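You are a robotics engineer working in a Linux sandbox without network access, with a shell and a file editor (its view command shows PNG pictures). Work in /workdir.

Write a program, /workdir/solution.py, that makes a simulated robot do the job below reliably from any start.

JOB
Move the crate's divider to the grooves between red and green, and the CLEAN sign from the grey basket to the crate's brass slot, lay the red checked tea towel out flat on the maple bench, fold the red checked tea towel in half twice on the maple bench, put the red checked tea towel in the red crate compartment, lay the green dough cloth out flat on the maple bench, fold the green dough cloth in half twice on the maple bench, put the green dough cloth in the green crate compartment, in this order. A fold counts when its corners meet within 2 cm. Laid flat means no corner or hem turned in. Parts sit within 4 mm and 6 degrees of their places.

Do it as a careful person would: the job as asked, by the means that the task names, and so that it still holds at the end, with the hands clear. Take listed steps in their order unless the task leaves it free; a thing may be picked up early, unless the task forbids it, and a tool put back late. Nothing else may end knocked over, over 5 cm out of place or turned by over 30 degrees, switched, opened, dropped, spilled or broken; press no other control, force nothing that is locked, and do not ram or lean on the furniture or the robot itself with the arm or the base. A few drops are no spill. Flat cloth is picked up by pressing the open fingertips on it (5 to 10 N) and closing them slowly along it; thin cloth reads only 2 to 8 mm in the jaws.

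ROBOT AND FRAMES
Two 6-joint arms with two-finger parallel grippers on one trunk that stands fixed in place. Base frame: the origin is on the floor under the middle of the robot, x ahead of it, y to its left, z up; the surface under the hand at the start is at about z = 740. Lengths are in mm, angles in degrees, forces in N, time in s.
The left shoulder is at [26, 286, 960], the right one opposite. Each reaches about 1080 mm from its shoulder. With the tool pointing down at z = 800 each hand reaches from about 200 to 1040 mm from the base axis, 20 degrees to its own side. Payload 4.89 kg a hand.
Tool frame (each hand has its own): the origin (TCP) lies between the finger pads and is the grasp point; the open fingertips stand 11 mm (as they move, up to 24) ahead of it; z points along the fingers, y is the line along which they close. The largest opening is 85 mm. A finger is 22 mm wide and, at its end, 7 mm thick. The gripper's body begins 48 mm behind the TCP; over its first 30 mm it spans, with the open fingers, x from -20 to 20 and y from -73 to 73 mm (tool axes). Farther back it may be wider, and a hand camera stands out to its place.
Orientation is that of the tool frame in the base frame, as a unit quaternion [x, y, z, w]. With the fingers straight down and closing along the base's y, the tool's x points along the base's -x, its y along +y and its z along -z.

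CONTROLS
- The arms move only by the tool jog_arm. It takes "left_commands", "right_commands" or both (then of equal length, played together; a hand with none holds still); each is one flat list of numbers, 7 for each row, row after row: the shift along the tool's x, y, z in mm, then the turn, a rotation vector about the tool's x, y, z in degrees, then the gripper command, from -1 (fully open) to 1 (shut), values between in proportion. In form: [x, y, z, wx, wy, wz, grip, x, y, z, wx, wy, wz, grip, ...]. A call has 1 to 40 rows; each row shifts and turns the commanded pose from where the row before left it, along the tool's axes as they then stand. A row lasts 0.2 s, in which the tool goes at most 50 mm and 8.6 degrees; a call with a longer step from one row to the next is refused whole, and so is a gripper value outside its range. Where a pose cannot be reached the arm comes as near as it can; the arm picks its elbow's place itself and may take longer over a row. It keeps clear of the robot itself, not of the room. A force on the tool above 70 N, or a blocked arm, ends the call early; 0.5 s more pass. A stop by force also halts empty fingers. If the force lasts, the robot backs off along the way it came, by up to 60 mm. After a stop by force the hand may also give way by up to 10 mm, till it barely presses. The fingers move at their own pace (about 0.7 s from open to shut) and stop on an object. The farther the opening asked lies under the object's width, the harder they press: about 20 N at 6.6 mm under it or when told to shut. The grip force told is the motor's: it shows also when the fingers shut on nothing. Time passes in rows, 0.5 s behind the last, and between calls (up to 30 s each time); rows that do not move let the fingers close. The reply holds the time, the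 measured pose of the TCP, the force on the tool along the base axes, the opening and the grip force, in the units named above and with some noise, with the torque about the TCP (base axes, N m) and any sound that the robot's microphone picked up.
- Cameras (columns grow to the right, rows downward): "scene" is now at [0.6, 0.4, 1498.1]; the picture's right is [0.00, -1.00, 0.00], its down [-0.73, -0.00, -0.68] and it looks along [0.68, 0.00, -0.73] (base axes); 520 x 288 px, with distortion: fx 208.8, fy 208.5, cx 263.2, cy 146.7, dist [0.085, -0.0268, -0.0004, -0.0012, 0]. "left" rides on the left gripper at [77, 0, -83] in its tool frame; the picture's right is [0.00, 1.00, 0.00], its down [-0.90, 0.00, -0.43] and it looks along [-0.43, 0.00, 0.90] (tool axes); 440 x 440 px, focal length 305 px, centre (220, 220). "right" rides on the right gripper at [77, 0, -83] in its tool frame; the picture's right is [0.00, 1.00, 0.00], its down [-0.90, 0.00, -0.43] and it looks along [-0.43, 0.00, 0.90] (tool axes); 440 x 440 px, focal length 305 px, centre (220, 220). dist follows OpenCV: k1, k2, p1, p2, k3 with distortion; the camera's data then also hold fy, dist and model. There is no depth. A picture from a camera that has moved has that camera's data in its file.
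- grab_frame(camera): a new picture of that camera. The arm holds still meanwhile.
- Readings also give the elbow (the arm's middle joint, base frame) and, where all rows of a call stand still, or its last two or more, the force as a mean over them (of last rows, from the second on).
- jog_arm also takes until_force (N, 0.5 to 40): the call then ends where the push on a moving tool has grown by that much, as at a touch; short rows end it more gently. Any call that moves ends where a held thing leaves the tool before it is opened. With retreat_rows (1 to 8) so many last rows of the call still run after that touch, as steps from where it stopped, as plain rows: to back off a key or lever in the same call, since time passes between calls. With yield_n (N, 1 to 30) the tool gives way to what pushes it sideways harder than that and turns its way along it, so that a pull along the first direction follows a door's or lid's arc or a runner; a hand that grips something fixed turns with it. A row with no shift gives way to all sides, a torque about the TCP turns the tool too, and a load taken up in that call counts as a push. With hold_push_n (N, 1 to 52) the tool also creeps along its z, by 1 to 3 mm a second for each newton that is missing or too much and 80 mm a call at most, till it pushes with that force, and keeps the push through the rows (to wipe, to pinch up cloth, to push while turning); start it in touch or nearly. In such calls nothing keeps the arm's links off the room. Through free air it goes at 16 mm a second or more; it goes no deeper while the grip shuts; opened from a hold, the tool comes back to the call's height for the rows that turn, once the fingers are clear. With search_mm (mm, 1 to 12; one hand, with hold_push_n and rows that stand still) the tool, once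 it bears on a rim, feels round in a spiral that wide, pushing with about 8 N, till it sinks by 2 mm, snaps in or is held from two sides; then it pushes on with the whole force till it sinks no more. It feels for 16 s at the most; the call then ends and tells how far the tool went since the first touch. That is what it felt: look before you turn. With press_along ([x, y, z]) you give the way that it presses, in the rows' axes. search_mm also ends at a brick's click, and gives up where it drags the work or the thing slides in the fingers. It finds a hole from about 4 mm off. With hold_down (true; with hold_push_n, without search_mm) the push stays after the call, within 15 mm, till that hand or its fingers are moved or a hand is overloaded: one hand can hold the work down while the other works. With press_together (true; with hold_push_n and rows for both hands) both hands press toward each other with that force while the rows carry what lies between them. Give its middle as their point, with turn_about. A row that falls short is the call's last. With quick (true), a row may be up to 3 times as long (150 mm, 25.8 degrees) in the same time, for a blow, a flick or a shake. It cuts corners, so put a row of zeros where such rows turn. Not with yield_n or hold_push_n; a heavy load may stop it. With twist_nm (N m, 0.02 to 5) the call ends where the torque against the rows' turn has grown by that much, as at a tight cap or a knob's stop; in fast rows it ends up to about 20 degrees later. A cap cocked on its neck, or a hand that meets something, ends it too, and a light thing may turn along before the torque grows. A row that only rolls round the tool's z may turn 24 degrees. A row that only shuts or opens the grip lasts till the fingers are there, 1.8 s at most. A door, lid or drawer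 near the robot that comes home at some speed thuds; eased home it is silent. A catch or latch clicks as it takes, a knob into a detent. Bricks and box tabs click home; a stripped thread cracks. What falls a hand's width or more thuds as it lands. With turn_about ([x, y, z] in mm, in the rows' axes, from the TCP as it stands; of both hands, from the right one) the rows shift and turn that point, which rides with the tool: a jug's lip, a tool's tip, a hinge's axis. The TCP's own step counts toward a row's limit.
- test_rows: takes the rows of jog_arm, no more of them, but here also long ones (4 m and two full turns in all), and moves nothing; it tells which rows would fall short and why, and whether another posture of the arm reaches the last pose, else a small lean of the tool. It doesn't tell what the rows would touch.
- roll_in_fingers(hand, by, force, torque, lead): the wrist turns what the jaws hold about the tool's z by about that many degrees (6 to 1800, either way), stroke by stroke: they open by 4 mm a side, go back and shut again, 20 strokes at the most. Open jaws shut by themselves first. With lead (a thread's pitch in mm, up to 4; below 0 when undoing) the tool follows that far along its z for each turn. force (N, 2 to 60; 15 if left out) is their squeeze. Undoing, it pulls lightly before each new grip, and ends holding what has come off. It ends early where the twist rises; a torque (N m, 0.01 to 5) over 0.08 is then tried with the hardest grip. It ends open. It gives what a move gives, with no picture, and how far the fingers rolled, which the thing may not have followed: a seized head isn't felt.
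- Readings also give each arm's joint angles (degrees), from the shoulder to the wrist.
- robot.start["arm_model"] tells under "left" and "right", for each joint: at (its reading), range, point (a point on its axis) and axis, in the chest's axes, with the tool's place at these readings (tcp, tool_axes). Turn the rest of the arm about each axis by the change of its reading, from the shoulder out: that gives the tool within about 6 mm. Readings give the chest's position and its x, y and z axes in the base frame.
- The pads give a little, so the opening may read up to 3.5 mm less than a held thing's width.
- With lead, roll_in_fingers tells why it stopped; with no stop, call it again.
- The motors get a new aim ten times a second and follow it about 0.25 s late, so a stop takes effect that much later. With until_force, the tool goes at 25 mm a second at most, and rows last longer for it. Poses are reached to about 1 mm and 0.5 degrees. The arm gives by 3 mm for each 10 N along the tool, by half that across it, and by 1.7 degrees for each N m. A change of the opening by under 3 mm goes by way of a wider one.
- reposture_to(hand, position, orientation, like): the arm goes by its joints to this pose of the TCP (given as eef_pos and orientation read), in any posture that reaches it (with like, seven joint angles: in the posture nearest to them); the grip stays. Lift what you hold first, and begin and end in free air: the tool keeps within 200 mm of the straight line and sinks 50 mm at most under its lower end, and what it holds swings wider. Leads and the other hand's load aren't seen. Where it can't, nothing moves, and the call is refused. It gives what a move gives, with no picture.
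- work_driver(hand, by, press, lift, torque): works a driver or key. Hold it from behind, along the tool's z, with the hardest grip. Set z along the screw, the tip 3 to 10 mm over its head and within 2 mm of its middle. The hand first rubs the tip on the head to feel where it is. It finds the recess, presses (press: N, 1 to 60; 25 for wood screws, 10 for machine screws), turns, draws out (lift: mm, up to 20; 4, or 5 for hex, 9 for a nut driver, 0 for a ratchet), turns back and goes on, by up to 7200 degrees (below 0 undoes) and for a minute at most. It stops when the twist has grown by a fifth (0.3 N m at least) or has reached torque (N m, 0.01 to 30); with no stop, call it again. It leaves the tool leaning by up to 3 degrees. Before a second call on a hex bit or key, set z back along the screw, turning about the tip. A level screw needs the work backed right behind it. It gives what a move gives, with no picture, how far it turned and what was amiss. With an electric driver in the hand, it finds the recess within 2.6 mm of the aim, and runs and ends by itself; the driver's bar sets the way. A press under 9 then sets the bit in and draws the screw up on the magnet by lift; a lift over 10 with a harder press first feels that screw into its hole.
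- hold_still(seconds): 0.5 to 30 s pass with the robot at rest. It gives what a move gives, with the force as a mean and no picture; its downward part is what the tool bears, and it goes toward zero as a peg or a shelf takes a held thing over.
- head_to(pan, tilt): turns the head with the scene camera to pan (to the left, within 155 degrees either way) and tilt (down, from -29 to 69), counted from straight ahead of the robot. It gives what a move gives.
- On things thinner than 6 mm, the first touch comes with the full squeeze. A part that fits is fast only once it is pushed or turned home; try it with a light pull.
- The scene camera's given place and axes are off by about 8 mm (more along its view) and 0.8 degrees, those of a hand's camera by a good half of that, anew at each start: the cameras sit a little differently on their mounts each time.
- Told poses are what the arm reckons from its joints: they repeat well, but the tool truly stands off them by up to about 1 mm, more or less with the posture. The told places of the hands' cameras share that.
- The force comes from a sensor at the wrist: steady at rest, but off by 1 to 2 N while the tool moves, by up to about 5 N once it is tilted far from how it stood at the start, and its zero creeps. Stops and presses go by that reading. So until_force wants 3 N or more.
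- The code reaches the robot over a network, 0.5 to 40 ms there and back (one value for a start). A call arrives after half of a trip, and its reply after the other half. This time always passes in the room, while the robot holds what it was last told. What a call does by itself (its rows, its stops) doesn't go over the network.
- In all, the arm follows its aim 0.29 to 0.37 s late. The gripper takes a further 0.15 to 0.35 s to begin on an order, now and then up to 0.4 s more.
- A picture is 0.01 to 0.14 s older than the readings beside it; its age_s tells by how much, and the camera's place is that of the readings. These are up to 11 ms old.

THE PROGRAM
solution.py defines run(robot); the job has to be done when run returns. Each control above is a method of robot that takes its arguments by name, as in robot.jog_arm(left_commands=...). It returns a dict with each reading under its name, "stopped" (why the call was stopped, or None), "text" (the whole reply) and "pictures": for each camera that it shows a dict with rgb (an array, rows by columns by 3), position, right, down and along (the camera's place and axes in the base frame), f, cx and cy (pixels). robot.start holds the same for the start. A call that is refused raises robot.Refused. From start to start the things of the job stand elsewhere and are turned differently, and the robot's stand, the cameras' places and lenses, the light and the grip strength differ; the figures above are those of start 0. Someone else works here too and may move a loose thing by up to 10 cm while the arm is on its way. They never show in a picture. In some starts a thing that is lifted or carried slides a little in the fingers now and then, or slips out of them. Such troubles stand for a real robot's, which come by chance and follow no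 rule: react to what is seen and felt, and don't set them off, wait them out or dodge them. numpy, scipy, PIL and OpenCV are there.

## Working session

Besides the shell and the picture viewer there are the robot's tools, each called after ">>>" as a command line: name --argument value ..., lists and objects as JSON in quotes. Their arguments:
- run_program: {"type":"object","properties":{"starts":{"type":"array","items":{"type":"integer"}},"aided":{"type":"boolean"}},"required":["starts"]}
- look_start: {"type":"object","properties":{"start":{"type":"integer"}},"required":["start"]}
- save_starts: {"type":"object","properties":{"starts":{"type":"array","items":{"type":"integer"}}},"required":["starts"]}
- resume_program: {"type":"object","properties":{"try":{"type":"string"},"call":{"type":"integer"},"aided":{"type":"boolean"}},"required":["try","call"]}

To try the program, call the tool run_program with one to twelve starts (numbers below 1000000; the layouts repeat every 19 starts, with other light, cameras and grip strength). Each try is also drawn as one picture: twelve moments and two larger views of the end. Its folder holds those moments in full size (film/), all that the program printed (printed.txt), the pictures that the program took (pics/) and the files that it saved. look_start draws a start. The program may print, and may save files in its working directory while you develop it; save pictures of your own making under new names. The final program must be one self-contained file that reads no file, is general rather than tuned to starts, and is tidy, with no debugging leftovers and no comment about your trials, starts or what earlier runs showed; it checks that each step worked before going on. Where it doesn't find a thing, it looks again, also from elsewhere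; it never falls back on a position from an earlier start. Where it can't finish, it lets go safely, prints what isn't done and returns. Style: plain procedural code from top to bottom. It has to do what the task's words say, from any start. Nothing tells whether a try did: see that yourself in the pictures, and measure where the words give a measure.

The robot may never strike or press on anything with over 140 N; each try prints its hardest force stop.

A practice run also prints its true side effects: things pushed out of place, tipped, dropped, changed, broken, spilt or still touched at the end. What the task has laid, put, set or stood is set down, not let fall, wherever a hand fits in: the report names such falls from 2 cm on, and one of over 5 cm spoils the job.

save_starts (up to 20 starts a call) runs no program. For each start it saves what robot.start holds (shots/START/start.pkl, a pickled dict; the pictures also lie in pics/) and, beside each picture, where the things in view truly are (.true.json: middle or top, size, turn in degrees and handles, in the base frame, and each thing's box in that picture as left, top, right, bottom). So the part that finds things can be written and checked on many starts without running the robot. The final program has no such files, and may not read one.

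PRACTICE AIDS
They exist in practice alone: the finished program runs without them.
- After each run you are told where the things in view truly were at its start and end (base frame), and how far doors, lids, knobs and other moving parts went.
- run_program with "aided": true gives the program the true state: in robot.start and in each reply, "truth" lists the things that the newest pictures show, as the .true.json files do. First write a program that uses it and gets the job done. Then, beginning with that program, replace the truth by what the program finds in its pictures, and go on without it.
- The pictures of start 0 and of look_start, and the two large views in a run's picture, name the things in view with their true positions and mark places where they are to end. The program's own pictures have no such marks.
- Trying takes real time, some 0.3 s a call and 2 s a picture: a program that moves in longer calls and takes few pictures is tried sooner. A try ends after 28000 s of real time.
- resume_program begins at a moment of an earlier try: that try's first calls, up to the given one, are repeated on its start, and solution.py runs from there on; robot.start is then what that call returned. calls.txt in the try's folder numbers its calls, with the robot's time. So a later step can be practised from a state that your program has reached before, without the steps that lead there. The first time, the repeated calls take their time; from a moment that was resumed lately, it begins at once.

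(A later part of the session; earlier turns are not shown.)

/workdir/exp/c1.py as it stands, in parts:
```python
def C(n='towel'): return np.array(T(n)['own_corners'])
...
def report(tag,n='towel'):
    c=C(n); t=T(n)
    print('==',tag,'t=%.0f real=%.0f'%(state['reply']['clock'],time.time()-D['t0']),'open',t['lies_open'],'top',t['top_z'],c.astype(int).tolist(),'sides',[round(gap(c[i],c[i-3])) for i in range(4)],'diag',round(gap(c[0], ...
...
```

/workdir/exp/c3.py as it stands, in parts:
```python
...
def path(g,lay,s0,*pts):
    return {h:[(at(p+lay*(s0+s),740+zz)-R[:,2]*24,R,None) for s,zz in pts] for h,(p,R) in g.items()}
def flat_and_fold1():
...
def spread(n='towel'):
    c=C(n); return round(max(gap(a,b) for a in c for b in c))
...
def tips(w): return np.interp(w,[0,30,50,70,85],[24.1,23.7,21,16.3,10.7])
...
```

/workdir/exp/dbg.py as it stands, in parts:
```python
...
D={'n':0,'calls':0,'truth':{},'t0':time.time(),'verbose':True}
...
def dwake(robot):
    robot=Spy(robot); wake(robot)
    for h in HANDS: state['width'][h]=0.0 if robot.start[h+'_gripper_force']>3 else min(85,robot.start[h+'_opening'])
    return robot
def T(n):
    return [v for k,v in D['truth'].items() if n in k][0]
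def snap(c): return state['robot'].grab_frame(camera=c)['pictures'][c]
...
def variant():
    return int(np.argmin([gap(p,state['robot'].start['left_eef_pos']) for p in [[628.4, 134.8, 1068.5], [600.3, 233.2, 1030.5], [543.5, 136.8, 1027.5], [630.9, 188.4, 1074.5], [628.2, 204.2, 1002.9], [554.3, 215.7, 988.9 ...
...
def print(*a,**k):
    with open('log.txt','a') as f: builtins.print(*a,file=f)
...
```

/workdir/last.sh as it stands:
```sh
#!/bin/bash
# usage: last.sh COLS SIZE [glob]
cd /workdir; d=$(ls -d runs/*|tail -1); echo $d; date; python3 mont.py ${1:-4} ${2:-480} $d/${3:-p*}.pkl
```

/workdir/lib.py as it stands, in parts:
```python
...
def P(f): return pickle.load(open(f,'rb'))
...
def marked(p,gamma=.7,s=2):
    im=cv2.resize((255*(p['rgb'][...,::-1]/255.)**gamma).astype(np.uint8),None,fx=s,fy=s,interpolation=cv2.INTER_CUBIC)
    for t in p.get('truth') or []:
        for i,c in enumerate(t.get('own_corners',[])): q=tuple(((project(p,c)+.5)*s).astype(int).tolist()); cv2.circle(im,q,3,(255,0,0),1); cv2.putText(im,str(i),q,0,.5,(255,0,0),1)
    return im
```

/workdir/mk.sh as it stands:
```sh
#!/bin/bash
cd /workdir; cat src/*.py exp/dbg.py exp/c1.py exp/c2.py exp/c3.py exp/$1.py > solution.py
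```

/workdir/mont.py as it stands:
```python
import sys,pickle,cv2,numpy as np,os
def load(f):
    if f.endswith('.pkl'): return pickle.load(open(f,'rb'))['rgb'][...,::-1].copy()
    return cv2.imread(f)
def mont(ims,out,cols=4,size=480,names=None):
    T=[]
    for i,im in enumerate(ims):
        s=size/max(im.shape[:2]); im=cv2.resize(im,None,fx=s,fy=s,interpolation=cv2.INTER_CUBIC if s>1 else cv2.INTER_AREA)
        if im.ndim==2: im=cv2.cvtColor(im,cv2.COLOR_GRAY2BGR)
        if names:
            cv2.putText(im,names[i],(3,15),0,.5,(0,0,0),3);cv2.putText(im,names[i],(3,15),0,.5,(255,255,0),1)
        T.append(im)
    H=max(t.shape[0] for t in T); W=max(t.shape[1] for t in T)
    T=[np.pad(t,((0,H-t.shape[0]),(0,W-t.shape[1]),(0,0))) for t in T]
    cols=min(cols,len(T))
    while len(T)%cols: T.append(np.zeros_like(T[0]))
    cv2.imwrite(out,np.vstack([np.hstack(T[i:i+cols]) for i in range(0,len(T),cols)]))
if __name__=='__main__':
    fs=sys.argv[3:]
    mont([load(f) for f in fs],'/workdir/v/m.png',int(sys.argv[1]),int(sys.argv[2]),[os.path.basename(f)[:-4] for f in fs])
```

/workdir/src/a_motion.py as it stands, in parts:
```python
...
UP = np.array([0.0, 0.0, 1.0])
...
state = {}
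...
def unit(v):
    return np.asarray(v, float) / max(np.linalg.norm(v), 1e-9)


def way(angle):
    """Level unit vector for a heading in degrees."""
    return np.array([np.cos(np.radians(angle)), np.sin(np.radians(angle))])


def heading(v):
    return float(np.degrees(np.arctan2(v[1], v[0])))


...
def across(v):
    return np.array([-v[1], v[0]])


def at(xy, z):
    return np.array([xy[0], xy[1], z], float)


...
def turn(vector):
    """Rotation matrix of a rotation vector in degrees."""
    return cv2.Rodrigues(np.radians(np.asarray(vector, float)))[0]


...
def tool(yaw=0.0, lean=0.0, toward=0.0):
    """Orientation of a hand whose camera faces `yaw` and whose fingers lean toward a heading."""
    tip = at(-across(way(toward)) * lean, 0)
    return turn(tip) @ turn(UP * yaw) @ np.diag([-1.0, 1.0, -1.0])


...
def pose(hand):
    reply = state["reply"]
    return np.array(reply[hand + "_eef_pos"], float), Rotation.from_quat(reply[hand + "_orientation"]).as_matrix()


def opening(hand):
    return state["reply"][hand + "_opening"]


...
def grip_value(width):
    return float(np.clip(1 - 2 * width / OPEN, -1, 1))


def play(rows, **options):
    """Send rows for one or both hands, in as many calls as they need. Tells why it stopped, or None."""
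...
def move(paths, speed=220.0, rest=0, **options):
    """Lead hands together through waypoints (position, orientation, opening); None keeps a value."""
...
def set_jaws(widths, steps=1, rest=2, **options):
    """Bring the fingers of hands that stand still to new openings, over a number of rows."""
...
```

```bash
cd /workdir
python3 -c "
import pickle,glob
f=sorted(glob.glob('runs/014_start152/p*.pkl'))[-1]
p=pickle.load(open(f,'rb'))
for t in p['truth']: print({k:v for k,v in t.items()})
"
cat >> exp/c3.py <<'E'
def observer(h,target,head,dist=200,lean=70,zc=818):
    R=turn(UP*(head-90+25))@tool(0,lean,90); cam=at(np.array(target[:2])-way(head)*dist,zc)
    return cam-R@np.array([77,0,-83.]),R
def ramp(h,w0,w1,steps,push,pre=0,post=2):
    for k in range(5):
        o=w0 if k==0 else opening(h); n=max(1,round(steps*abs(o-w1)/abs(w0-w1))); state['width'][h]=w1
        ws=[o]*(pre if k==0 else 0)+list(np.linspace(o,w1,n+1)[1:])+[w1]*post
        if not play({h:[[.02*(-1)**i,0,0,0,0,0,grip_value(x)] for i,x in enumerate(ws)]},hold_push_n=push): break
E
cat > exp/e14.py <<'E'
def run(robot):
    robot=dwake(robot); snap('right'); D['verbose']=True
    c=C()[:,:2]; a=c.mean(0); e=across(unit(c[0]+c[3]-c[1]-c[2]))
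    q,R=observer('right',a,heading(e))
    move({'right':[(at(q,950),R,85),(q,R,85)]})
    h='left'; Rl=tool(heading(-e)); move({h:[(at(a+e*100,900),Rl,85)]})
    for w,steps,push,ins in ((85,20,7,18),(60,14,3,18),(60,14,14,18),(85,20,12,10)):
        c=C()[:,:2]; p=c.mean(0)+e*ins
        move({h:[(at(p,800),Rl,w),(at(p,750+tips(w)),Rl,w)]})
        ramp(h,w,w*.55,steps//2,push,pre=5); snap('right')
        ramp(h,w*.55,0,steps//2,push,post=4); snap('right'); report('pinched')
        move({h:[(pose(h)[0]+UP*25,None,None)]},speed=80,rest=1); snap('right'); report('lifted')
        move({h:[(pose(h)[0]-UP*22,None,None)]},speed=80)
        ramp(h,0,w,6,3,pre=2); move({h:[(at(p,800),None,None)]}); snap('right'); report('after')
E
./mk.sh e14
```

```text
{'name': 'linen crate', 'centre': [734.0, -473.0, 765.0], 'size': [258.0, 401.0, 50.0], 'yaw': 109.0, 'tilt': 0, 'foot_top_z': [740.0, 790.0]}
{'name': 'crate divider', 'centre': [576.0, -529.0, 779.0], 'size': [241.0, 6.0, 66.0], 'yaw': 109.0, 'tilt': 0, 'foot_top_z': [746.0, 812.0]}
{'name': 'clean sign', 'centre': [436.0, 289.0, 781.0], 'size': [60.0, 4.0, 70.0], 'yaw': -86.0, 'tilt': 0, 'foot_top_z': [746.0, 816.0]}
{'name': 'red checked tea towel', 'centre': [602.0, -48.0, 745.0], 'corners': [[519.0, 46.0, 757.0], [543.0, -170.0, 756.0], [691.0, -136.0, 741.0], [657.0, 62.0, 741.0]], 'top_z': 767.0, 'own_corners': [[691.0, -136.0, 741.0], [686.0, -128.0, 741.0], [674.0, -144.0, 741.0], [681.0, -149.0, 743.0]], 'lies_open': 0.28}
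{'name': 'maple bench', 'top': [810.0, -10.0, 740.0], 'size': [1360.0, 830.0], 'yaw': 90.0}
{'name': 'red crate compartment', 'top': [641.0, -506.0, 746.0], 'size': [244.0, 190.0], 'yaw': 109.0}
{'name': 'green dough cloth', 'centre': [548.0, 298.0, 758.0], 'corners': [[445.0, 386.0, 753.0], [460.0, 193.0, 745.0], [657.0, 210.0, 745.0], [642.0, 391.0, 745.0]], 'top_z': 799.0, 'own_corners': [[642.0, 391.0, 745.0], [445.0, 386.0, 753.0], [460.0, 193.0, 745.0], [657.0, 210.0, 745.0]], 'lies_open': 0.5}
{'name': 'green crate compartment', 'top': [827.0, -440.0, 746.0], 'size': [244.0, 166.0], 'yaw': 109.0}
{'name': 'grey wash basket', 'centre': [629.0, 302.0, 767.0], 'size': [235.0, 397.0, 55.0], 'yaw': -86.0, 'tilt': 0, 'foot_top_z': [740.0, 795.0]}
```

>>> resume_program --try "014_start152" --call 36 --aided true

```text
start 152: the program ran to its end; ended at 156 s after 47 calls; force stops 0; side effects: none; picture: runs/022_start152/film.png
truly, at the start (base frame, mm): linen crate middle [734.0, -473.0, 765.0], turned 109.0 degrees; crate divider middle [576.0, -529.0, 779.0], turned 109.0 degrees; clean sign middle [436.0, 289.0, 781.0], turned -86.0 degrees; red checked tea towel middle [717.0, 308.0, 759.0], its own corners [[808.0, 422.0, 746.0], [613.0, 412.0, 768.0], [653.0, 195.0, 747.0], [811.0, 207.0, 749.0]], 32% lying open; maple bench top [810.0, -10.0, 740.0], turned 90.0 degrees; red crate compartment top [641.0, -506.0, 746.0], turned 109.0 degrees; green dough cloth middle [545.0, 298.0, 758.0], its own corners [[617.0, 385.0, 767.0], [445.0, 386.0, 753.0], [459.0, 193.0, 745.0], [645.0, 208.0, 745.0]], 45% lying open; green crate compartment top [827.0, -440.0, 746.0], turned 109.0 degrees; grey wash basket middle [629.0, 302.0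, 767.0], turned -86.0 degrees
truly, at the end (base frame, mm): linen crate middle [734.0, -474.0, 765.0], turned 109.0 degrees; crate divider middle [576.0, -530.0, 779.0], turned 109.0 degrees; clean sign middle [436.0, 289.0, 781.0], turned -86.0 degrees; red checked tea towel middle [651.0, -58.0, 747.0], its own corners [[763.0, -162.0, 741.0], [555.0, -169.0, 743.0], [555.0, -178.0, 746.0], [753.0, -165.0, 743.0]], 44% lying open; maple bench top [810.0, -10.0, 740.0], turned 90.0 degrees; red crate compartment top [641.0, -507.0, 746.0], turned 109.0 degrees; green dough cloth middle [548.0, 298.0, 758.0], its own corners [[642.0, 391.0, 745.0], [445.0, 386.0, 753.0], [460.0, 193.0, 745.0], [657.0, 210.0, 745.0]], 50% lying open; green crate compartment top [828.0, -441.0, 746.0], turned 109.0 degrees
```

```bash
cd /workdir && cut -c1-190 runs/022_start152/log.txt | grep -v pic; ./last.sh 4 440 'p0[0-9][0-9]_right' ; ls runs/022_start152/*.pkl | tail -n +2 | xargs python3 mont.py 4 440
```

```text
  #2 jog 13r 2s t=81 r [694.6, -235.3, 794.1] F[-4.4, -0.4, 15.2] o81.7 g0.1  
  #3 jog 11r 3s t=84 l [653.6, -38.8, 900.3] F[0.0, 0.2, 0.1] o85.3 g0.1  
  #4 jog 4r 2s t=86 l [655.7, -120.8, 760.4] F[0.2, 0.5, 0.2] o85.3 g0.1  
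  #5 jog 17r 14s t=90 l [656.4, -120.5, 763.5] F[0.3, 0.7, 5.7] o47.2 g0.1  
  #7 jog 14r 10s t=95 l [655.7, -120.9, 766.4] F[-0.1, 0.5, 5.5] o10.8 g21.5  
== pinched t=95 real=32 open 0.45 top 772.0 [[769, -155, 741], [551, -157, 743], [551, -165, 748], [756, -156, 744]] sides [218, 9, 205, 13] diag 218 205
  #9 jog 3r 5s t=97 l [655.4, -121.2, 787.4] F[0.1, 0.3, -0.1] o10.8 g21.3  
== lifted t=97 real=38 open 0.45 top 794.0 [[769, -155, 741], [547, -157, 742], [547, -164, 747], [754, -159, 745]] sides [222, 9, 207, 16] diag 222 207
  #11 jog 2r 3s t=98 l [655.2, -121.1, 766.3] F[-1.4, 0.5, 4.8] o10.8 g20.7  
  #12 jog 10r 9s t=102 l [655.2, -121.1, 756.1] F[-0.3, 0.1, 0.2] o85.3 g0.1  
  #13 jog 1r 1s t=102 l [655.0, -120.6, 799.8] F[0.1, 0.1, -0.3] o85.3 g0.0  
== after t=102 real=52 open 0.49 top 769.0 [[789, -146, 741], [523, -149, 743], [523, -157, 745], [774, -151, 745]] sides [266, 8, 251, 16] diag 266 251
  #15 jog 2r 1s t=104 l [651.7, -132.9, 768.5] F[0.2, 0.1, 0.2] o60.5 g0.0  
  #16 jog 14r 8s t=108 l [651.8, -133.5, 765.5] F[-0.6, 0.2, 3.6] o32.0 g0.6  
  #18 jog 11r 8s t=112 l [651.7, -132.8, 766.4] F[0.6, -0.2, 2.4] o11.2 g22.8  
== pinched t=112 real=71 open 0.46 top 773.0 [[770, -156, 741], [545, -157, 743], [545, -165, 747], [752, -160, 745]] sides [225, 9, 207, 19] diag 225 207
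  #20 jog 3r 3s t=113 l [652.2, -132.7, 789.8] F[0.3, 0.0, -0.7] o10.8 g23.6  
== lifted t=113 real=74 open 0.46 top 796.0 [[769, -156, 741], [543, -157, 742], [543, -165, 747], [751, -162, 744]] sides [226, 9, 208, 19] diag 226 208
  #22 jog 2r 2s t=114 l [651.3, -133.1, 768.5] F[-0.3, -0.1, 1.0] o10.8 g23.0  
  #23 jog 10r 10s t=118 l [651.9, -132.5, 761.0] F[0.4, -0.1, 2.9] o60.5 g0.6  
  #24 jog 1r 2s t=119 l [652.0, -133.0, 797.6] F[0.3, 0.1, -0.4] o60.1 g0.0  
== after t=119 real=88 open 0.48 top 772.0 [[788, -147, 741], [533, -153, 743], [532, -161, 746], [771, -155, 744]] sides [255, 9, 239, 19] diag 256 238
  #26 jog 2r 1s t=120 l [655.9, -136.4, 768.6] F[-0.1, 0.1, -0.1] o60.1 g0.1  
  #27 jog 14r 11s t=126 l [656.2, -137.2, 765.0] F[-1.9, 0.0, 13.0] o32.8 g2.6  
  #29 jog 11r 10s t=129 l [656.1, -136.9, 765.9] F[0.2, -0.7, 12.3] o11.2 g20.5  
== pinched t=129 real=111 open 0.44 top 777.0 [[764, -162, 741], [562, -166, 742], [562, -175, 748], [745, -167, 744]] sides [202, 11, 183, 20] diag 203 183
  #31 jog 3r 3s t=130 l [655.3, -136.5, 783.8] F[0.2, 0.2, -0.9] o11.2 g19.1  
== lifted t=130 real=115 open 0.45 top 792.0 [[767, -161, 741], [555, -166, 742], [554, -174, 747], [749, -166, 744]] sides [212, 9, 195, 19] diag 213 194
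  #33 jog 2r 3s t=132 l [655.9, -136.4, 766.3] F[-0.8, 1.2, 7.5] o11.2 g19.0  
  #34 jog 10r 11s t=136 l [655.8, -136.2, 760.8] F[0.4, 0.4, 3.2] o60.5 g0.8  
  #35 jog 1r 2s t=136 l [655.5, -136.0, 799.5] F[0.0, 0.2, -0.1] o60.5 g0.1  
== after t=136 real=130 open 0.48 top 772.0 [[790, -148, 741], [533, -158, 743], [531, -166, 747], [773, -156, 744]] sides [257, 9, 242, 19] diag 260 240
  #37 jog 2r 2s t=138 l [656.4, -146.5, 760.3] F[-0.1, 0.5, 0.2] o85.3 g0.1  
  #38 jog 17r 10s t=143 l [657.6, -147.6, 762.5] F[-0.1, 1.2, 10.3] o47.9 g1.5  
  #40 jog 14r 12s t=148 l [657.0, -147.7, 766.0] F[-2.7, 0.0, 12.1] o8.6 g22.4  
== pinched t=148 real=156 open 0.43 top 784.0 [[757, -164, 741], [578, -174, 743], [577, -181, 749], [738, -171, 744]] sides [179, 9, 161, 20] diag 181 160
  #42 jog 3r 3s t=149 l [656.1, -146.6, 784.6] F[0.2, -0.1, -0.5] o8.6 g20.4  
== lifted t=149 real=159 open 0.42 top 804.0 [[751, -166, 741], [578, -175, 742], [579, -184, 748], [731, -171, 744]] sides [173, 11, 153, 21] diag 173 153
  #44 jog 2r 2s t=150 l [656.8, -146.9, 765.9] F[-0.8, 1.5, 6.1] o9.4 g20.8  
  #45 jog 10r 9s t=155 l [656.5, -146.3, 755.3] F[0.0, -0.1, 1.0] o85.3 g0.1  
  #46 jog 2r 2s t=156 l [656.5, -147.0, 800.0] F[-0.1, -0.1, -0.1] o85.3 g0.0  
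== after t=156 real=173 open 0.44 top 784.0 [[763, -162, 741], [555, -169, 743], [555, -178, 746], [753, -165, 743]] sides [208, 9, 198, 11] diag 209 198
runs/022_start152
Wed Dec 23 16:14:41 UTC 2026
```

View /workdir/v/m.png

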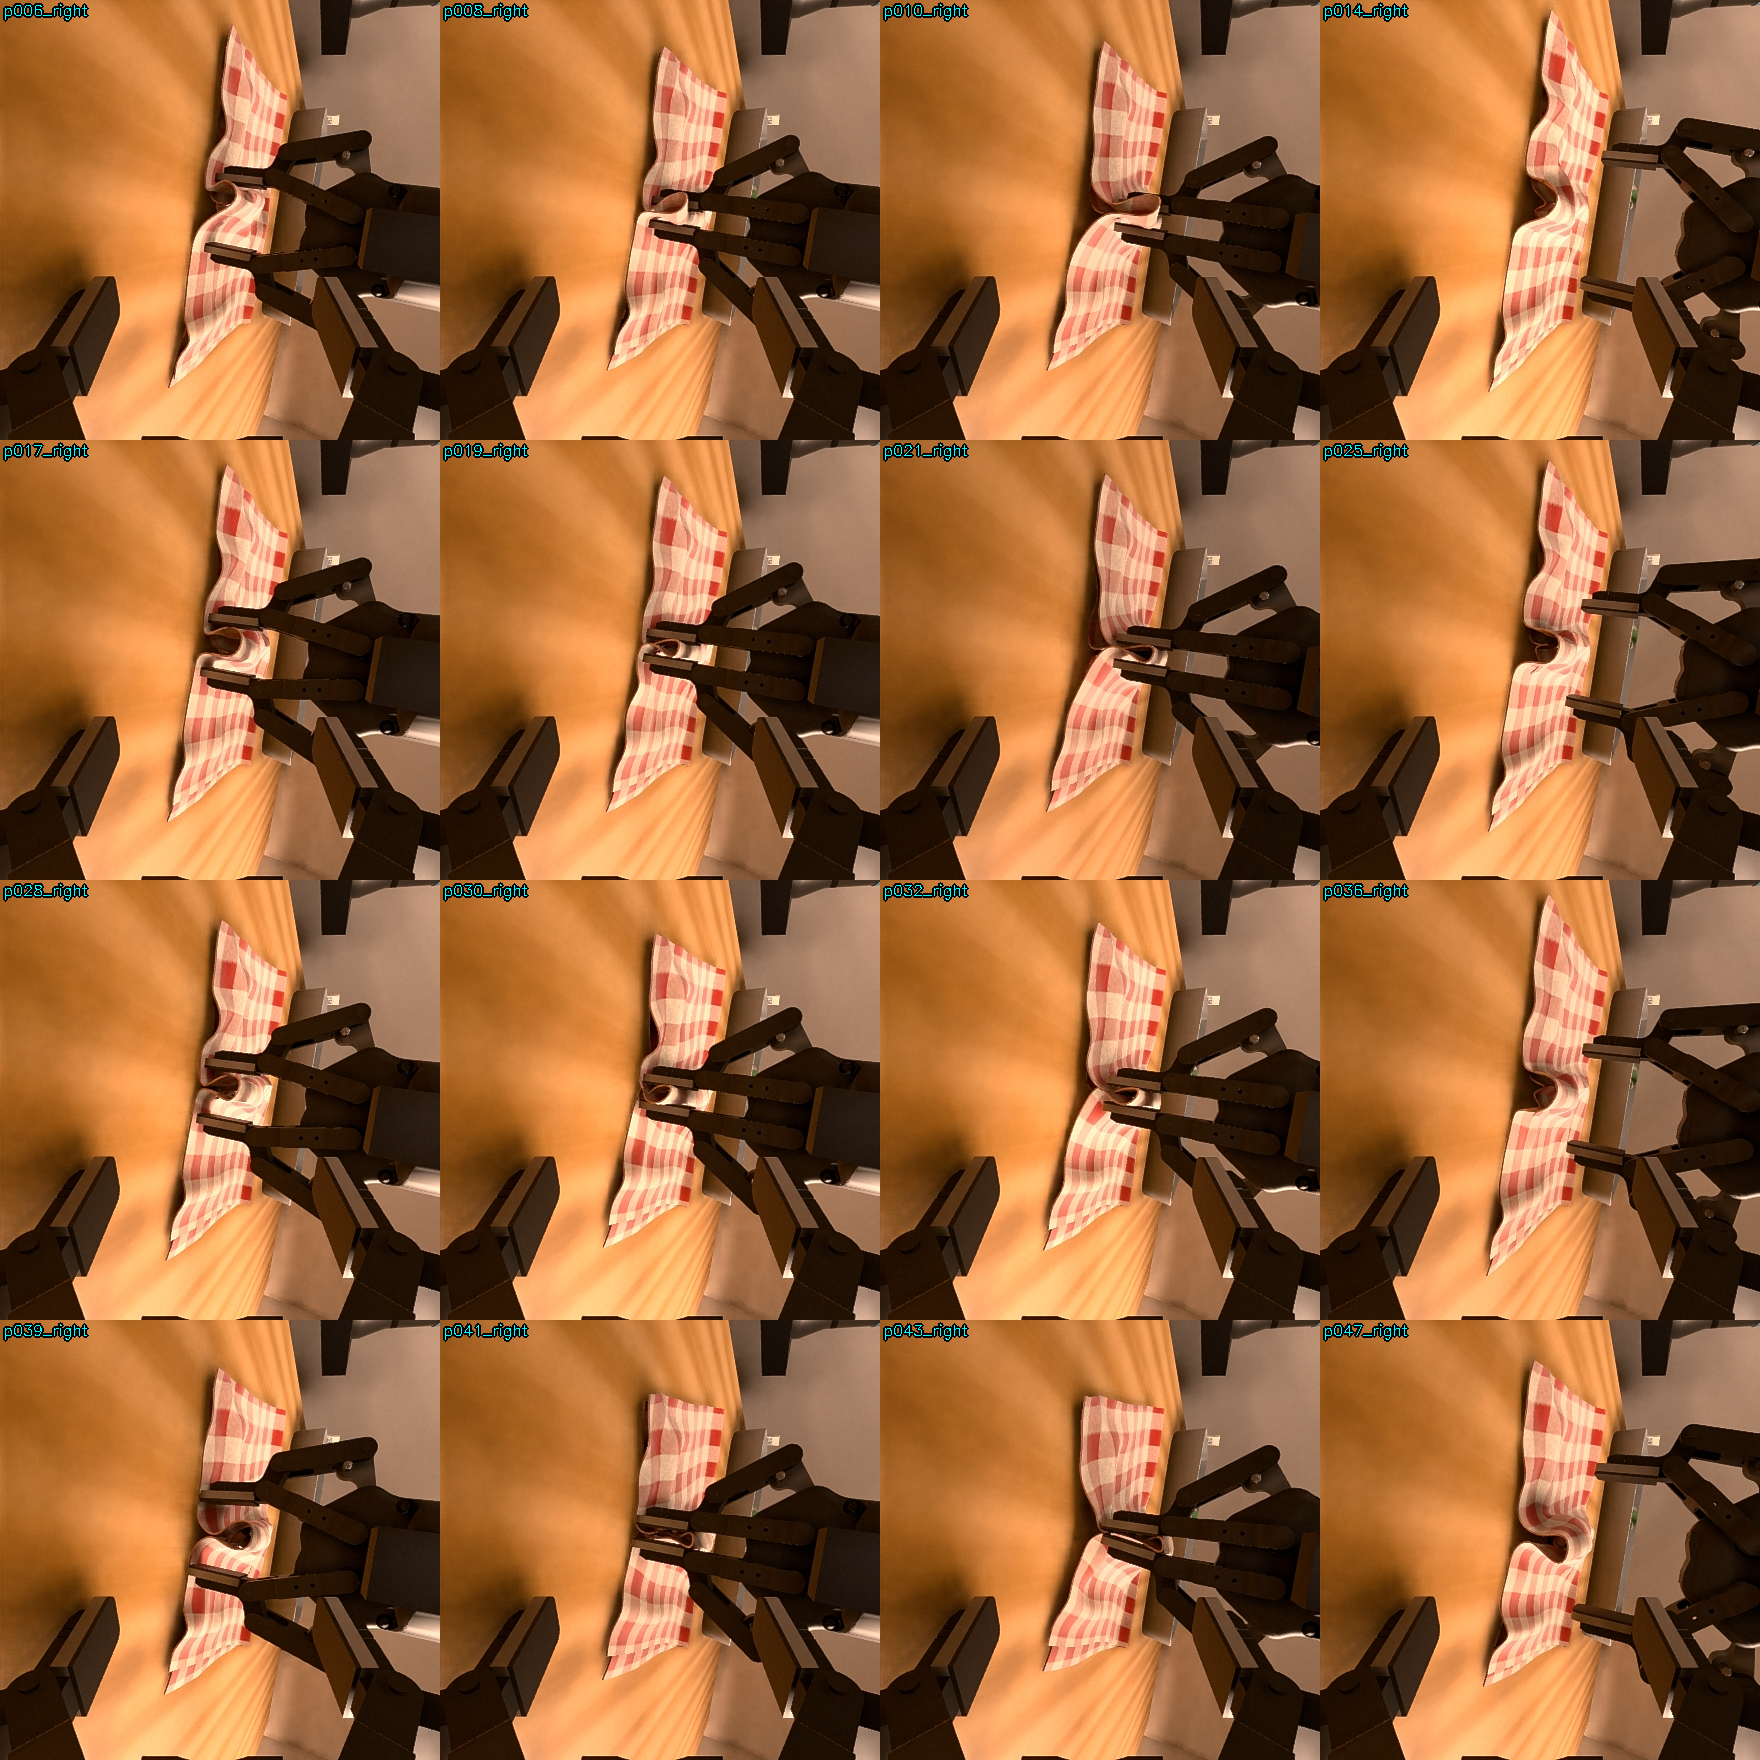

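```bash
cd /workdir
cat >> exp/c3.py <<'E'
def ramps(hs,w0,w1,steps,push,pre=0,post=2):
    for k in range(5):
        o={h:w0 if k==0 else opening(h) for h in hs}; n=max(1,round(steps*max(abs(x-w1) for x in o.values())/abs(w0-w1))); rows={}
        for h in hs:
            state['width'][h]=w1
            ws=[o[h]]*(pre if k==0 else 0)+list(np.linspace(o[h],w1,n+1)[1:])+[w1]*post
            rows[h]=[[.02*(-1)**i,0,0,0,0,0,grip_value(x)] for i,x in enumerate(ws)]
        if not play(rows,hold_push_n=push): break
def tall(g,w2=62,mid=22,push=7,rate=4.5,look=None):
    move({h:[(at(p,830),R,85),(at(p,754+tips(85)),R,85)] for h,(p,R) in g.items()})
    if w2:
        ramps(g,85,mid,int((85-mid)/rate),push,pre=5)
        if look: snap(look)
        move({h:[(at(p,778),R,None),(at(p,779),R,w2),(at(p,778),R,w2),(at(p,779),R,w2),(at(p,750+tips(w2)),R,w2)] for h,(p,R) in g.items()})
        if look: snap(look)
    w=w2 or 85
    ramps(g,w,0,int(w/rate),push,pre=4,post=4)
    if look: snap(look)
    print('## tall',[(opening(h),state['reply'][h+'_gripper_force'],float(pose(h)[0][2])) for h in g])
E
cat > exp/e15.py <<'E'
def run(robot):
    robot=dwake(robot); snap('right'); D['verbose']=False
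    c=C()[:,:2]; a=c.mean(0); e=across(unit(c[0]+c[3]-c[1]-c[2])); lay=across(e); L=100
    q,R=observer('right',a,heading(e),dist=170,zc=835)
    move({'right':[(at(q,950),R,0),(q,R,0)]})
    h='left'; g={h:(a+e*100,tool(heading(-e)))}
    tall(g,look='right'); report('pinched')
    move(path(g,lay,0,(0,50)),speed=100); snap('right')
    move(path(g,lay,-L,(L*.5,L+5),(0,L+10)),speed=100,rest=2); snap('right'); snap('scene'); report('hang')
    move(path(g,lay,-L,(25,L-35),(60,L-65),(L+10,22),(L+50,16)),speed=100); snap('right'); report('held')
    set_jaws({h:40},rest=1); snap('right')
    move(path(g,lay,-L,(L+90,24),(L+90,90)),speed=100); snap('right'); report('released')
    c=T('towel')['centre']; move({h:[(at((c[0]+50,c[1]),960),tool(0,-25),85)]}); snap(h); report('fold2'); print('##',spread())
E
./mk.sh e15
```

```text
(no output)
```

>>> resume_program --try "014_start152" --call 36 --aided true

```text
start 152: the program ran to its end; ended at 121 s after 23 calls; force stops 0; side effects: none; picture: runs/023_start152/film.png
truly, at the start (base frame, mm): linen crate middle [734.0, -473.0, 765.0], turned 109.0 degrees; crate divider middle [576.0, -529.0, 779.0], turned 109.0 degrees; clean sign middle [436.0, 289.0, 781.0], turned -86.0 degrees; red checked tea towel middle [717.0, 308.0, 759.0], its own corners [[808.0, 422.0, 746.0], [613.0, 412.0, 768.0], [653.0, 195.0, 747.0], [811.0, 207.0, 749.0]], 32% lying open; maple bench top [810.0, -10.0, 740.0], turned 90.0 degrees; red crate compartment top [641.0, -506.0, 746.0], turned 109.0 degrees; green dough cloth middle [545.0, 298.0, 758.0], its own corners [[617.0, 385.0, 767.0], [445.0, 386.0, 753.0], [459.0, 193.0, 745.0], [645.0, 208.0, 745.0]], 45% lying open; green crate compartment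 top [827.0, -440.0, 746.0], turned 109.0 degrees; grey wash basket middle [629.0, 302.0, 767.0], turned -86.0 degrees
truly, at the end (base frame, mm): linen crate middle [734.0, -473.0, 765.0], turned 109.0 degrees; crate divider middle [576.0, -529.0, 779.0], turned 109.0 degrees; clean sign middle [436.0, 289.0, 781.0], turned -86.0 degrees; red checked tea towel middle [631.0, -37.0, 752.0], its own corners [[705.0, -143.0, 741.0], [658.0, -102.0, 742.0], [687.0, -91.0, 747.0], [695.0, -137.0, 743.0]], 23% lying open; maple bench top [810.0, -10.0, 740.0], turned 90.0 degrees; red crate compartment top [641.0, -506.0, 746.0], turned 109.0 degrees; green dough cloth middle [548.0, 298.0, 758.0], its own corners [[642.0, 391.0, 745.0], [445.0, 386.0, 753.0], [460.0, 193.0, 745.0], [657.0, 210.0, 745.0]], 50% lying open; green crate compartment top [827.0, -440.0, 746.0], turned 109.0 degrees; grey wash basket middle [629.0, 302.0, 767.0], turned -86.0 degrees
```

```bash
cd /workdir && cat > show.sh <<'E'
#!/bin/bash
cd /workdir; d=$(ls -d runs/*|tail -1); echo $d; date; cut -c1-190 $d/log.txt | grep -v ' pic '; ls $d/*.pkl | tail -n +${3:-2} | xargs python3 mont.py ${1:-5} ${2:-380}
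E
chmod +x show.sh; ./show.sh
```

```text
runs/023_start152
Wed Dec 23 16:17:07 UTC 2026
  #4 jog 21r 8s t=88 l [654.0, -40.2, 762.7] F[0.3, 0.3, -0.3] o51.5 g0.1 stopped in row 14 (left hand): the held thing left the tool; the comma 
## tall [(6.5, 7.8, 765.6)]
== pinched t=107 real=60 open 0.35 top 786.0 [[765, -135, 741], [551, -130, 743], [547, -135, 747], [757, -133, 745]] sides [214, 8, 210, 9] diag 218 206
== hang t=111 real=72 open 0.12 top 894.0 [[717, -119, 741], [716, -104, 741], [691, -54, 742], [769, -128, 748]] sides [15, 56, 108, 53] diag 70 59
== held t=114 real=82 open 0.2 top 801.0 [[715, -136, 741], [664, -102, 741], [690, -88, 750], [707, -131, 743]] sides [61, 31, 47, 10] diag 55 52
== released t=118 real=90 open 0.23 top 788.0 [[705, -143, 741], [658, -102, 742], [687, -91, 747], [695, -137, 743]] sides [62, 31, 47, 12] diag 55 51
== fold2 t=120 real=92 open 0.23 top 788.0 [[705, -143, 741], [658, -102, 742], [687, -91, 747], [695, -137, 743]] sides [62, 31, 47, 12] diag 55 51
## 62
```

View /workdir/v/m.png

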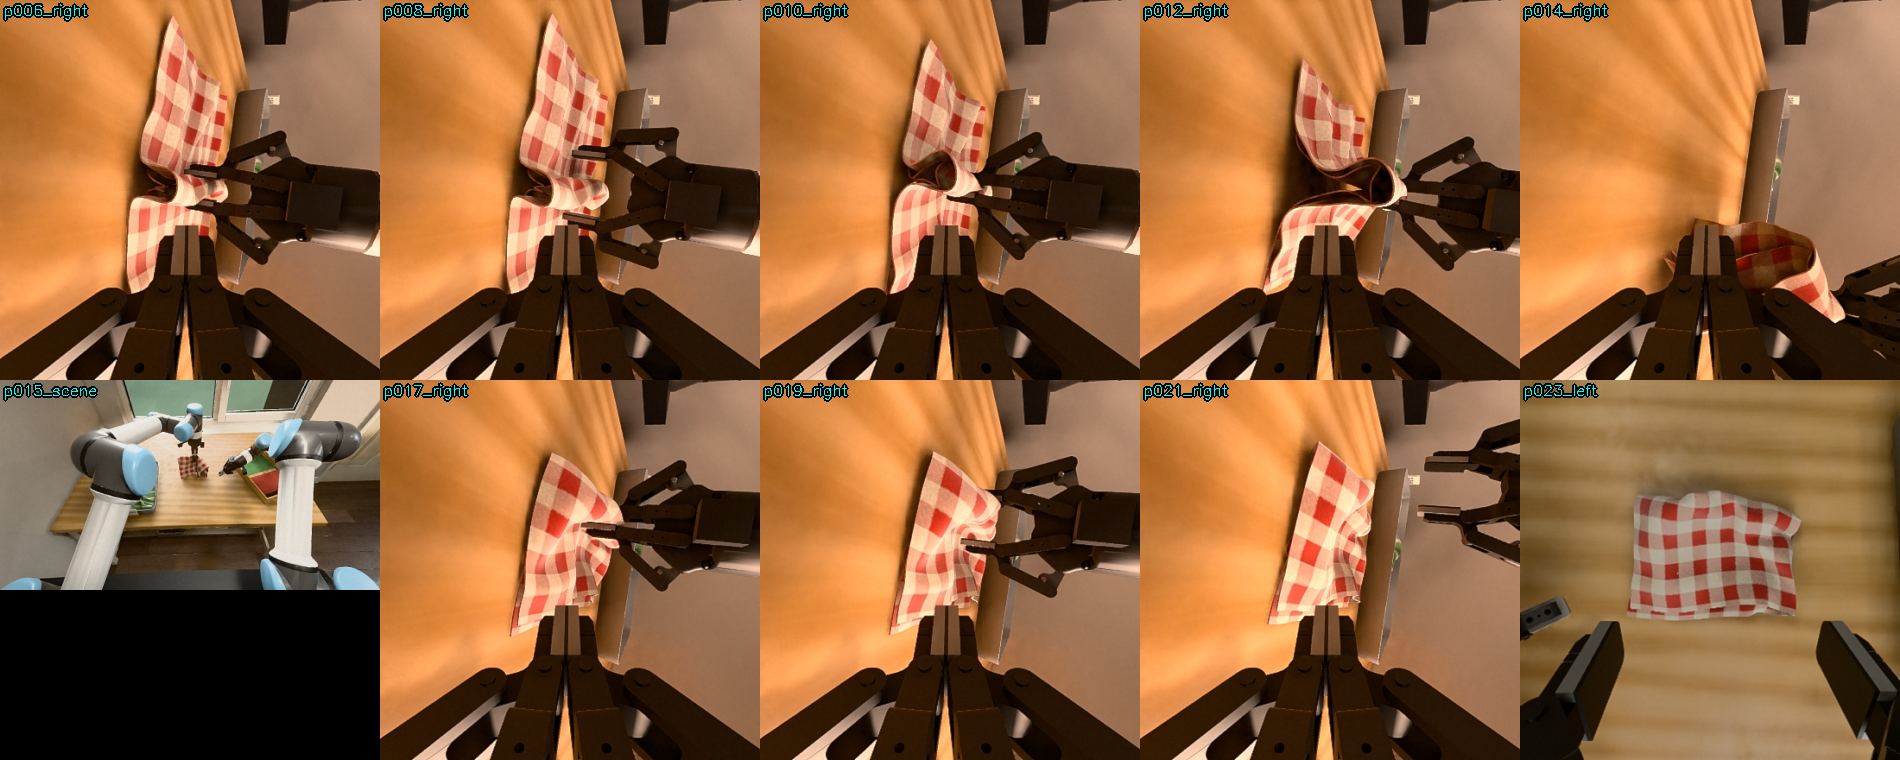

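```bash
cd /workdir && python3 -c "
exec(open('lib.py').read())
for r in ('023','020','017','016','015'):
  for f in sorted(glob.glob('runs/%s*/p*.pkl'%r)):
    p=P(f); print(f[5:8],f[-14:-4],p['open'],end=' | ')
  print()
ims=[]
for n in (10,12,14):
    p=P('runs/023_start152/p0%d_right.pkl'%n); im=marked(p,.55,3)[200:1200,350:1320]; ims.append(cv2.resize(np.rot90(im).copy(),(640,640)))
cv2.imwrite('v/m.png',np.hstack(ims))
"; sed -n 36,60p runs/023_start152/calls.txt | cut -c1-200
```

```text
023 p001_right {'left': 45.4, 'right': 85.0} | 023 p006_right {'left': 21.6, 'right': 0.0} | 023 p008_right {'left': 61.6, 'right': 0.0} | 023 p010_right {'left': 6.5, 'right': 0.0} | 023 p012_right {'left': 4.7, 'right': 0.0} | 023 p014_right {'left': 4.7, 'right': 0.0} | 023 p015_scene {'left': 4.7, 'right': 0.0} | 023 p017_right {'left': 4.7, 'right': 0.0} | 023 p019_right {'left': 40.0, 'right': 0.0} | 023 p021_right {'left': 40.0, 'right': 0.0} | 023 /p023_left {'left': 85.3, 'right': 0.0} | 
020 p001_right {'left': 60.1, 'right': 85.3} | 020 p004_right {'left': 85.0, 'right': 80.3} | 020 p006_right {'left': 85.0, 'right': 6.8} | 020 p008_right {'left': 85.0, 'right': 6.8} | 020 /p009_left {'left': 85.0, 'right': 6.8} | 020 /p011_left {'left': 85.0, 'right': 6.8} | 020 p014_right {'left': 85.0, 'right': 85.0} | 
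017 p001_right {'left': 60.1, 'right': 85.3} | 017 p005_right {'left': 85.0, 'right': 4.0} | 017 p007_right {'left': 85.0, 'right': 3.6} | 017 /p008_left {'left': 85.0, 'right': 3.6} | 017 /p010_left {'left': 85.0, 'right': 3.6} | 017 p013_right {'left': 85.0, 'right': 85.3} | 
016 p001_right {'left': 60.1, 'right': 85.3} | 016 p005_right {'left': 85.0, 'right': 10.8} | 016 p007_right {'left': 85.0, 'right': 10.4} | 016 /p008_left {'left': 85.0, 'right': 10.4} | 016 /p010_left {'left': 85.0, 'right': 10.4} | 016 p013_right {'left': 85.3, 'right': 85.3} | 
015 p001_right {'left': 60.1, 'right': 85.3} | 015 p005_right {'left': 85.0, 'right': 7.9} | 015 p007_right {'left': 85.0, 'right': 5.8} | 015 /p008_left {'left': 85.0, 'right': 5.8} | 015 /p010_left {'left': 85.0, 'right': 5.8} | 015 p013_right {'left': 85.3, 'right': 85.0} | 
36 77.4 s grab_frame
37 77.4 s grab_frame
38 80.6 s jog_arm
39 83.8 s jog_arm
40 88.3 s jog_arm
41 92.5 s jog_arm
42 92.5 s grab_frame
43 94.7 s jog_arm
44 94.7 s grab_frame
45 107.3 s jog_arm
46 107.3 s grab_frame
47 108.5 s jog_arm
48 108.5 s grab_frame
49 111.0 s jog_arm
50 111.0 s grab_frame
51 111.0 s grab_frame
52 114.1 s jog_arm
53 114.1 s grab_frame
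54 115.7 s jog_arm
55 115.7 s grab_frame
56 117.7 s jog_arm
57 117.7 s grab_frame
58 120.5 s jog_arm
59 120.5 s grab_frame
```

View /workdir/v/m.png

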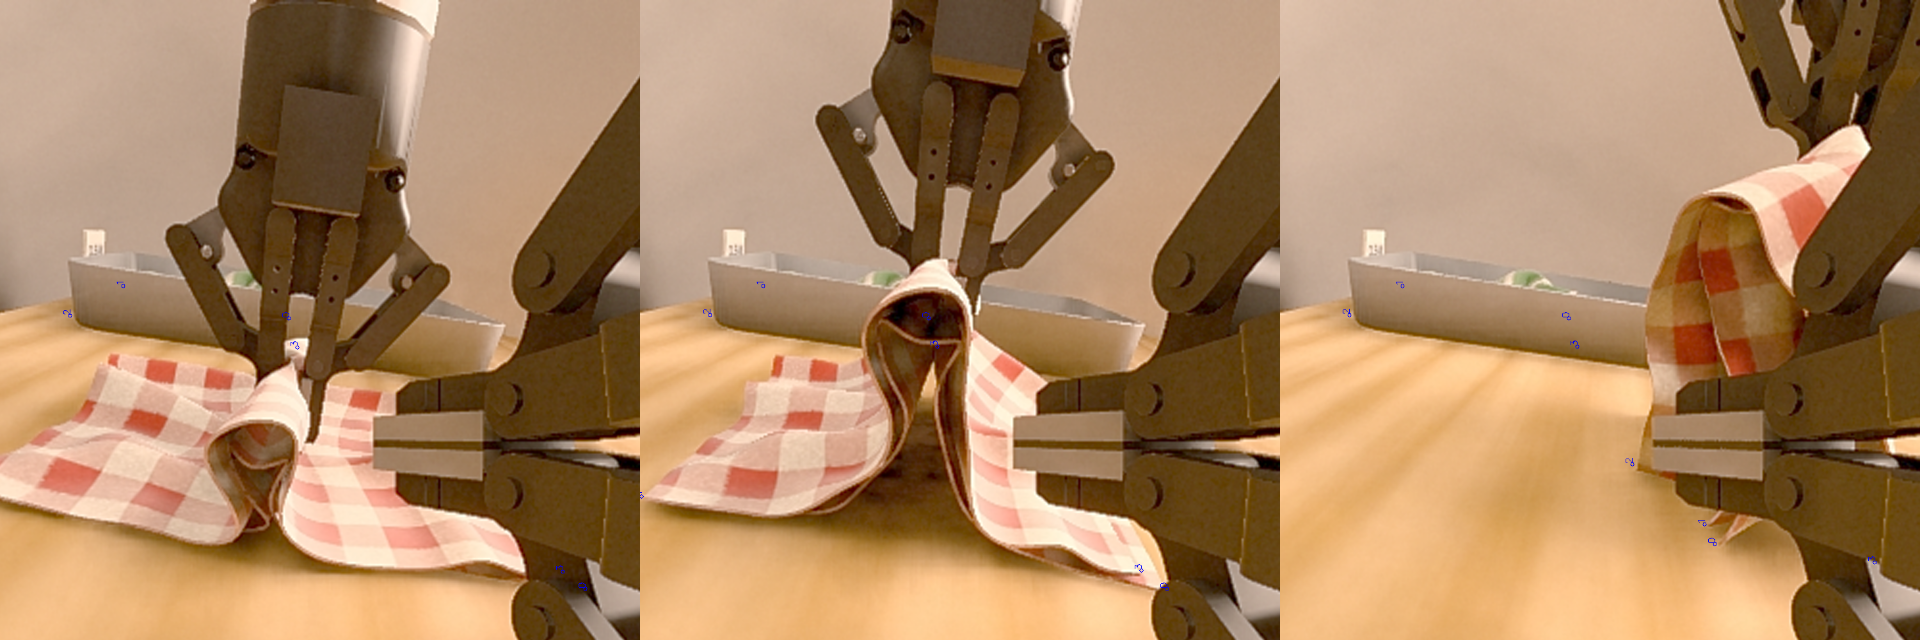

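```bash
cd /workdir
sed -i 's/rows\[h\]=\[\[.02\*(-1)\*\*i,0,0,0,0,0,grip_value(x)\]/rows[h]=[[.15*(-1)**i,0,0,0,0,0,grip_value(x)]/' exp/c3.py
cat >> exp/c3.py <<'E'
def lpath(g,lay,s0,*pts):
    out={}
    for h,(p,R0) in g.items():
        out[h]=[]
        for s,zz,tl in pts:
            R=turn(at(across(lay)*tl,0))@R0
            out[h].append((at(p+lay*(s0+s),740+zz)-R[:,2]*24,R,None))
    return out
def top_look(h='right'):
    c=T('towel')['centre']; move({'left':[(at(pose('left')[0],900),None,None),(at((500,300),1000),tool(0),None)],h:[(at(pose(h)[0],900),None,None),(at((c[0]+50,c[1]),960),tool(0,-25),85)]}); snap(h)
E
cat > exp/e16.py <<'E'
def run(robot):
    robot=dwake(robot); D['verbose']=False; v=variant()
    w2=(62,62,0)[v%3]; t0=(0,40)[v//3%2]; ins=(18,24)[v//6]; tw=(85,70)[v%2]; off=(10,20)[v//2%2]
    print('V',v,'w2',w2,'t0',t0,'ins',ins,'tw',tw,'off',off)
    flat_and_fold1()
    c=C()[:,:2]; a=c.mean(0); e=across(unit(c[0]+c[3]-c[1]-c[2])); lay=across(e); b=a+e*203; L=105 if w2 else 115
    g={'left':(b-e*16,tool(heading(-e))),'right':(a+e*ins,tool(heading(e)))}
    move({h:[(at((pose(h)[0][:2]+q)/2,930),tool(0),85),(at(q,880),R,None)] for h,(q,R) in g.items()})
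    tall(g,w2); report('pinched'); snap('right')
    move(lpath(g,lay,-L,(L,L*.5,0),(L*.5,L+20,t0/2),(0,L+20,t0)),speed=130,rest=2); snap('right'); report('hang'); print('##',opening('left'),opening('right'))
    move(lpath(g,lay,-L,(25,L-25,t0),(60,L-60,(t0+45)/2),(L+10,24,45),(L+60,18,45)),speed=110); report('held')
    move({h:[(pose(h)[0]+UP*8,None,30),(pose(h)[0]+UP*9,None,30),(pose(h)[0]+UP*10,None,30),(pose(h)[0]+UP*10-pose(h)[1][:,2]*30+at(lay*45,0),None,30),(at(pose(h)[0][:2]+lay*65,860),g[h][1],30)] for h in g},speed=100)
    top_look(); report('fold2'); print('## FOLD2',spread())
    c=C()[:,:2]; h='right'; p=c.mean(0)+lay*68+e*(tw/2+off); R=tool(heading(-lay)); g={h:(p,R)}; L=210-tw-off
    move({h:[(at(p,830),R,tw),(at(p,760+tips(tw)),R,tw)]})
    ramps(g,tw,0,int(tw/4),7,pre=5,post=4); snap(h); report('t pinched'); print('##',opening(h),state['reply'][h+'_gripper_force'],spread())
    move(path(g,-e,-L,(L,L*.4),(L*.5,L+10),(0,L+30)),speed=120,rest=2); snap(h); snap('left'); report('t hang'); print('##',opening(h),spread())
    move(path(g,-e,-L,(25,L-20),(60,L-60),(L+25,45),(L+30,30),(L+5,12)),speed=110); snap(h); report('t held')
    move({h:[(pose(h)[0]+at(-e*k*6,1),None,k*14) for k in range(1,6)]},rest=2); snap(h)
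    top_look(); report('t done'); print('## MOVED',spread())
E
./mk.sh e16
```

```text
(no output)
```

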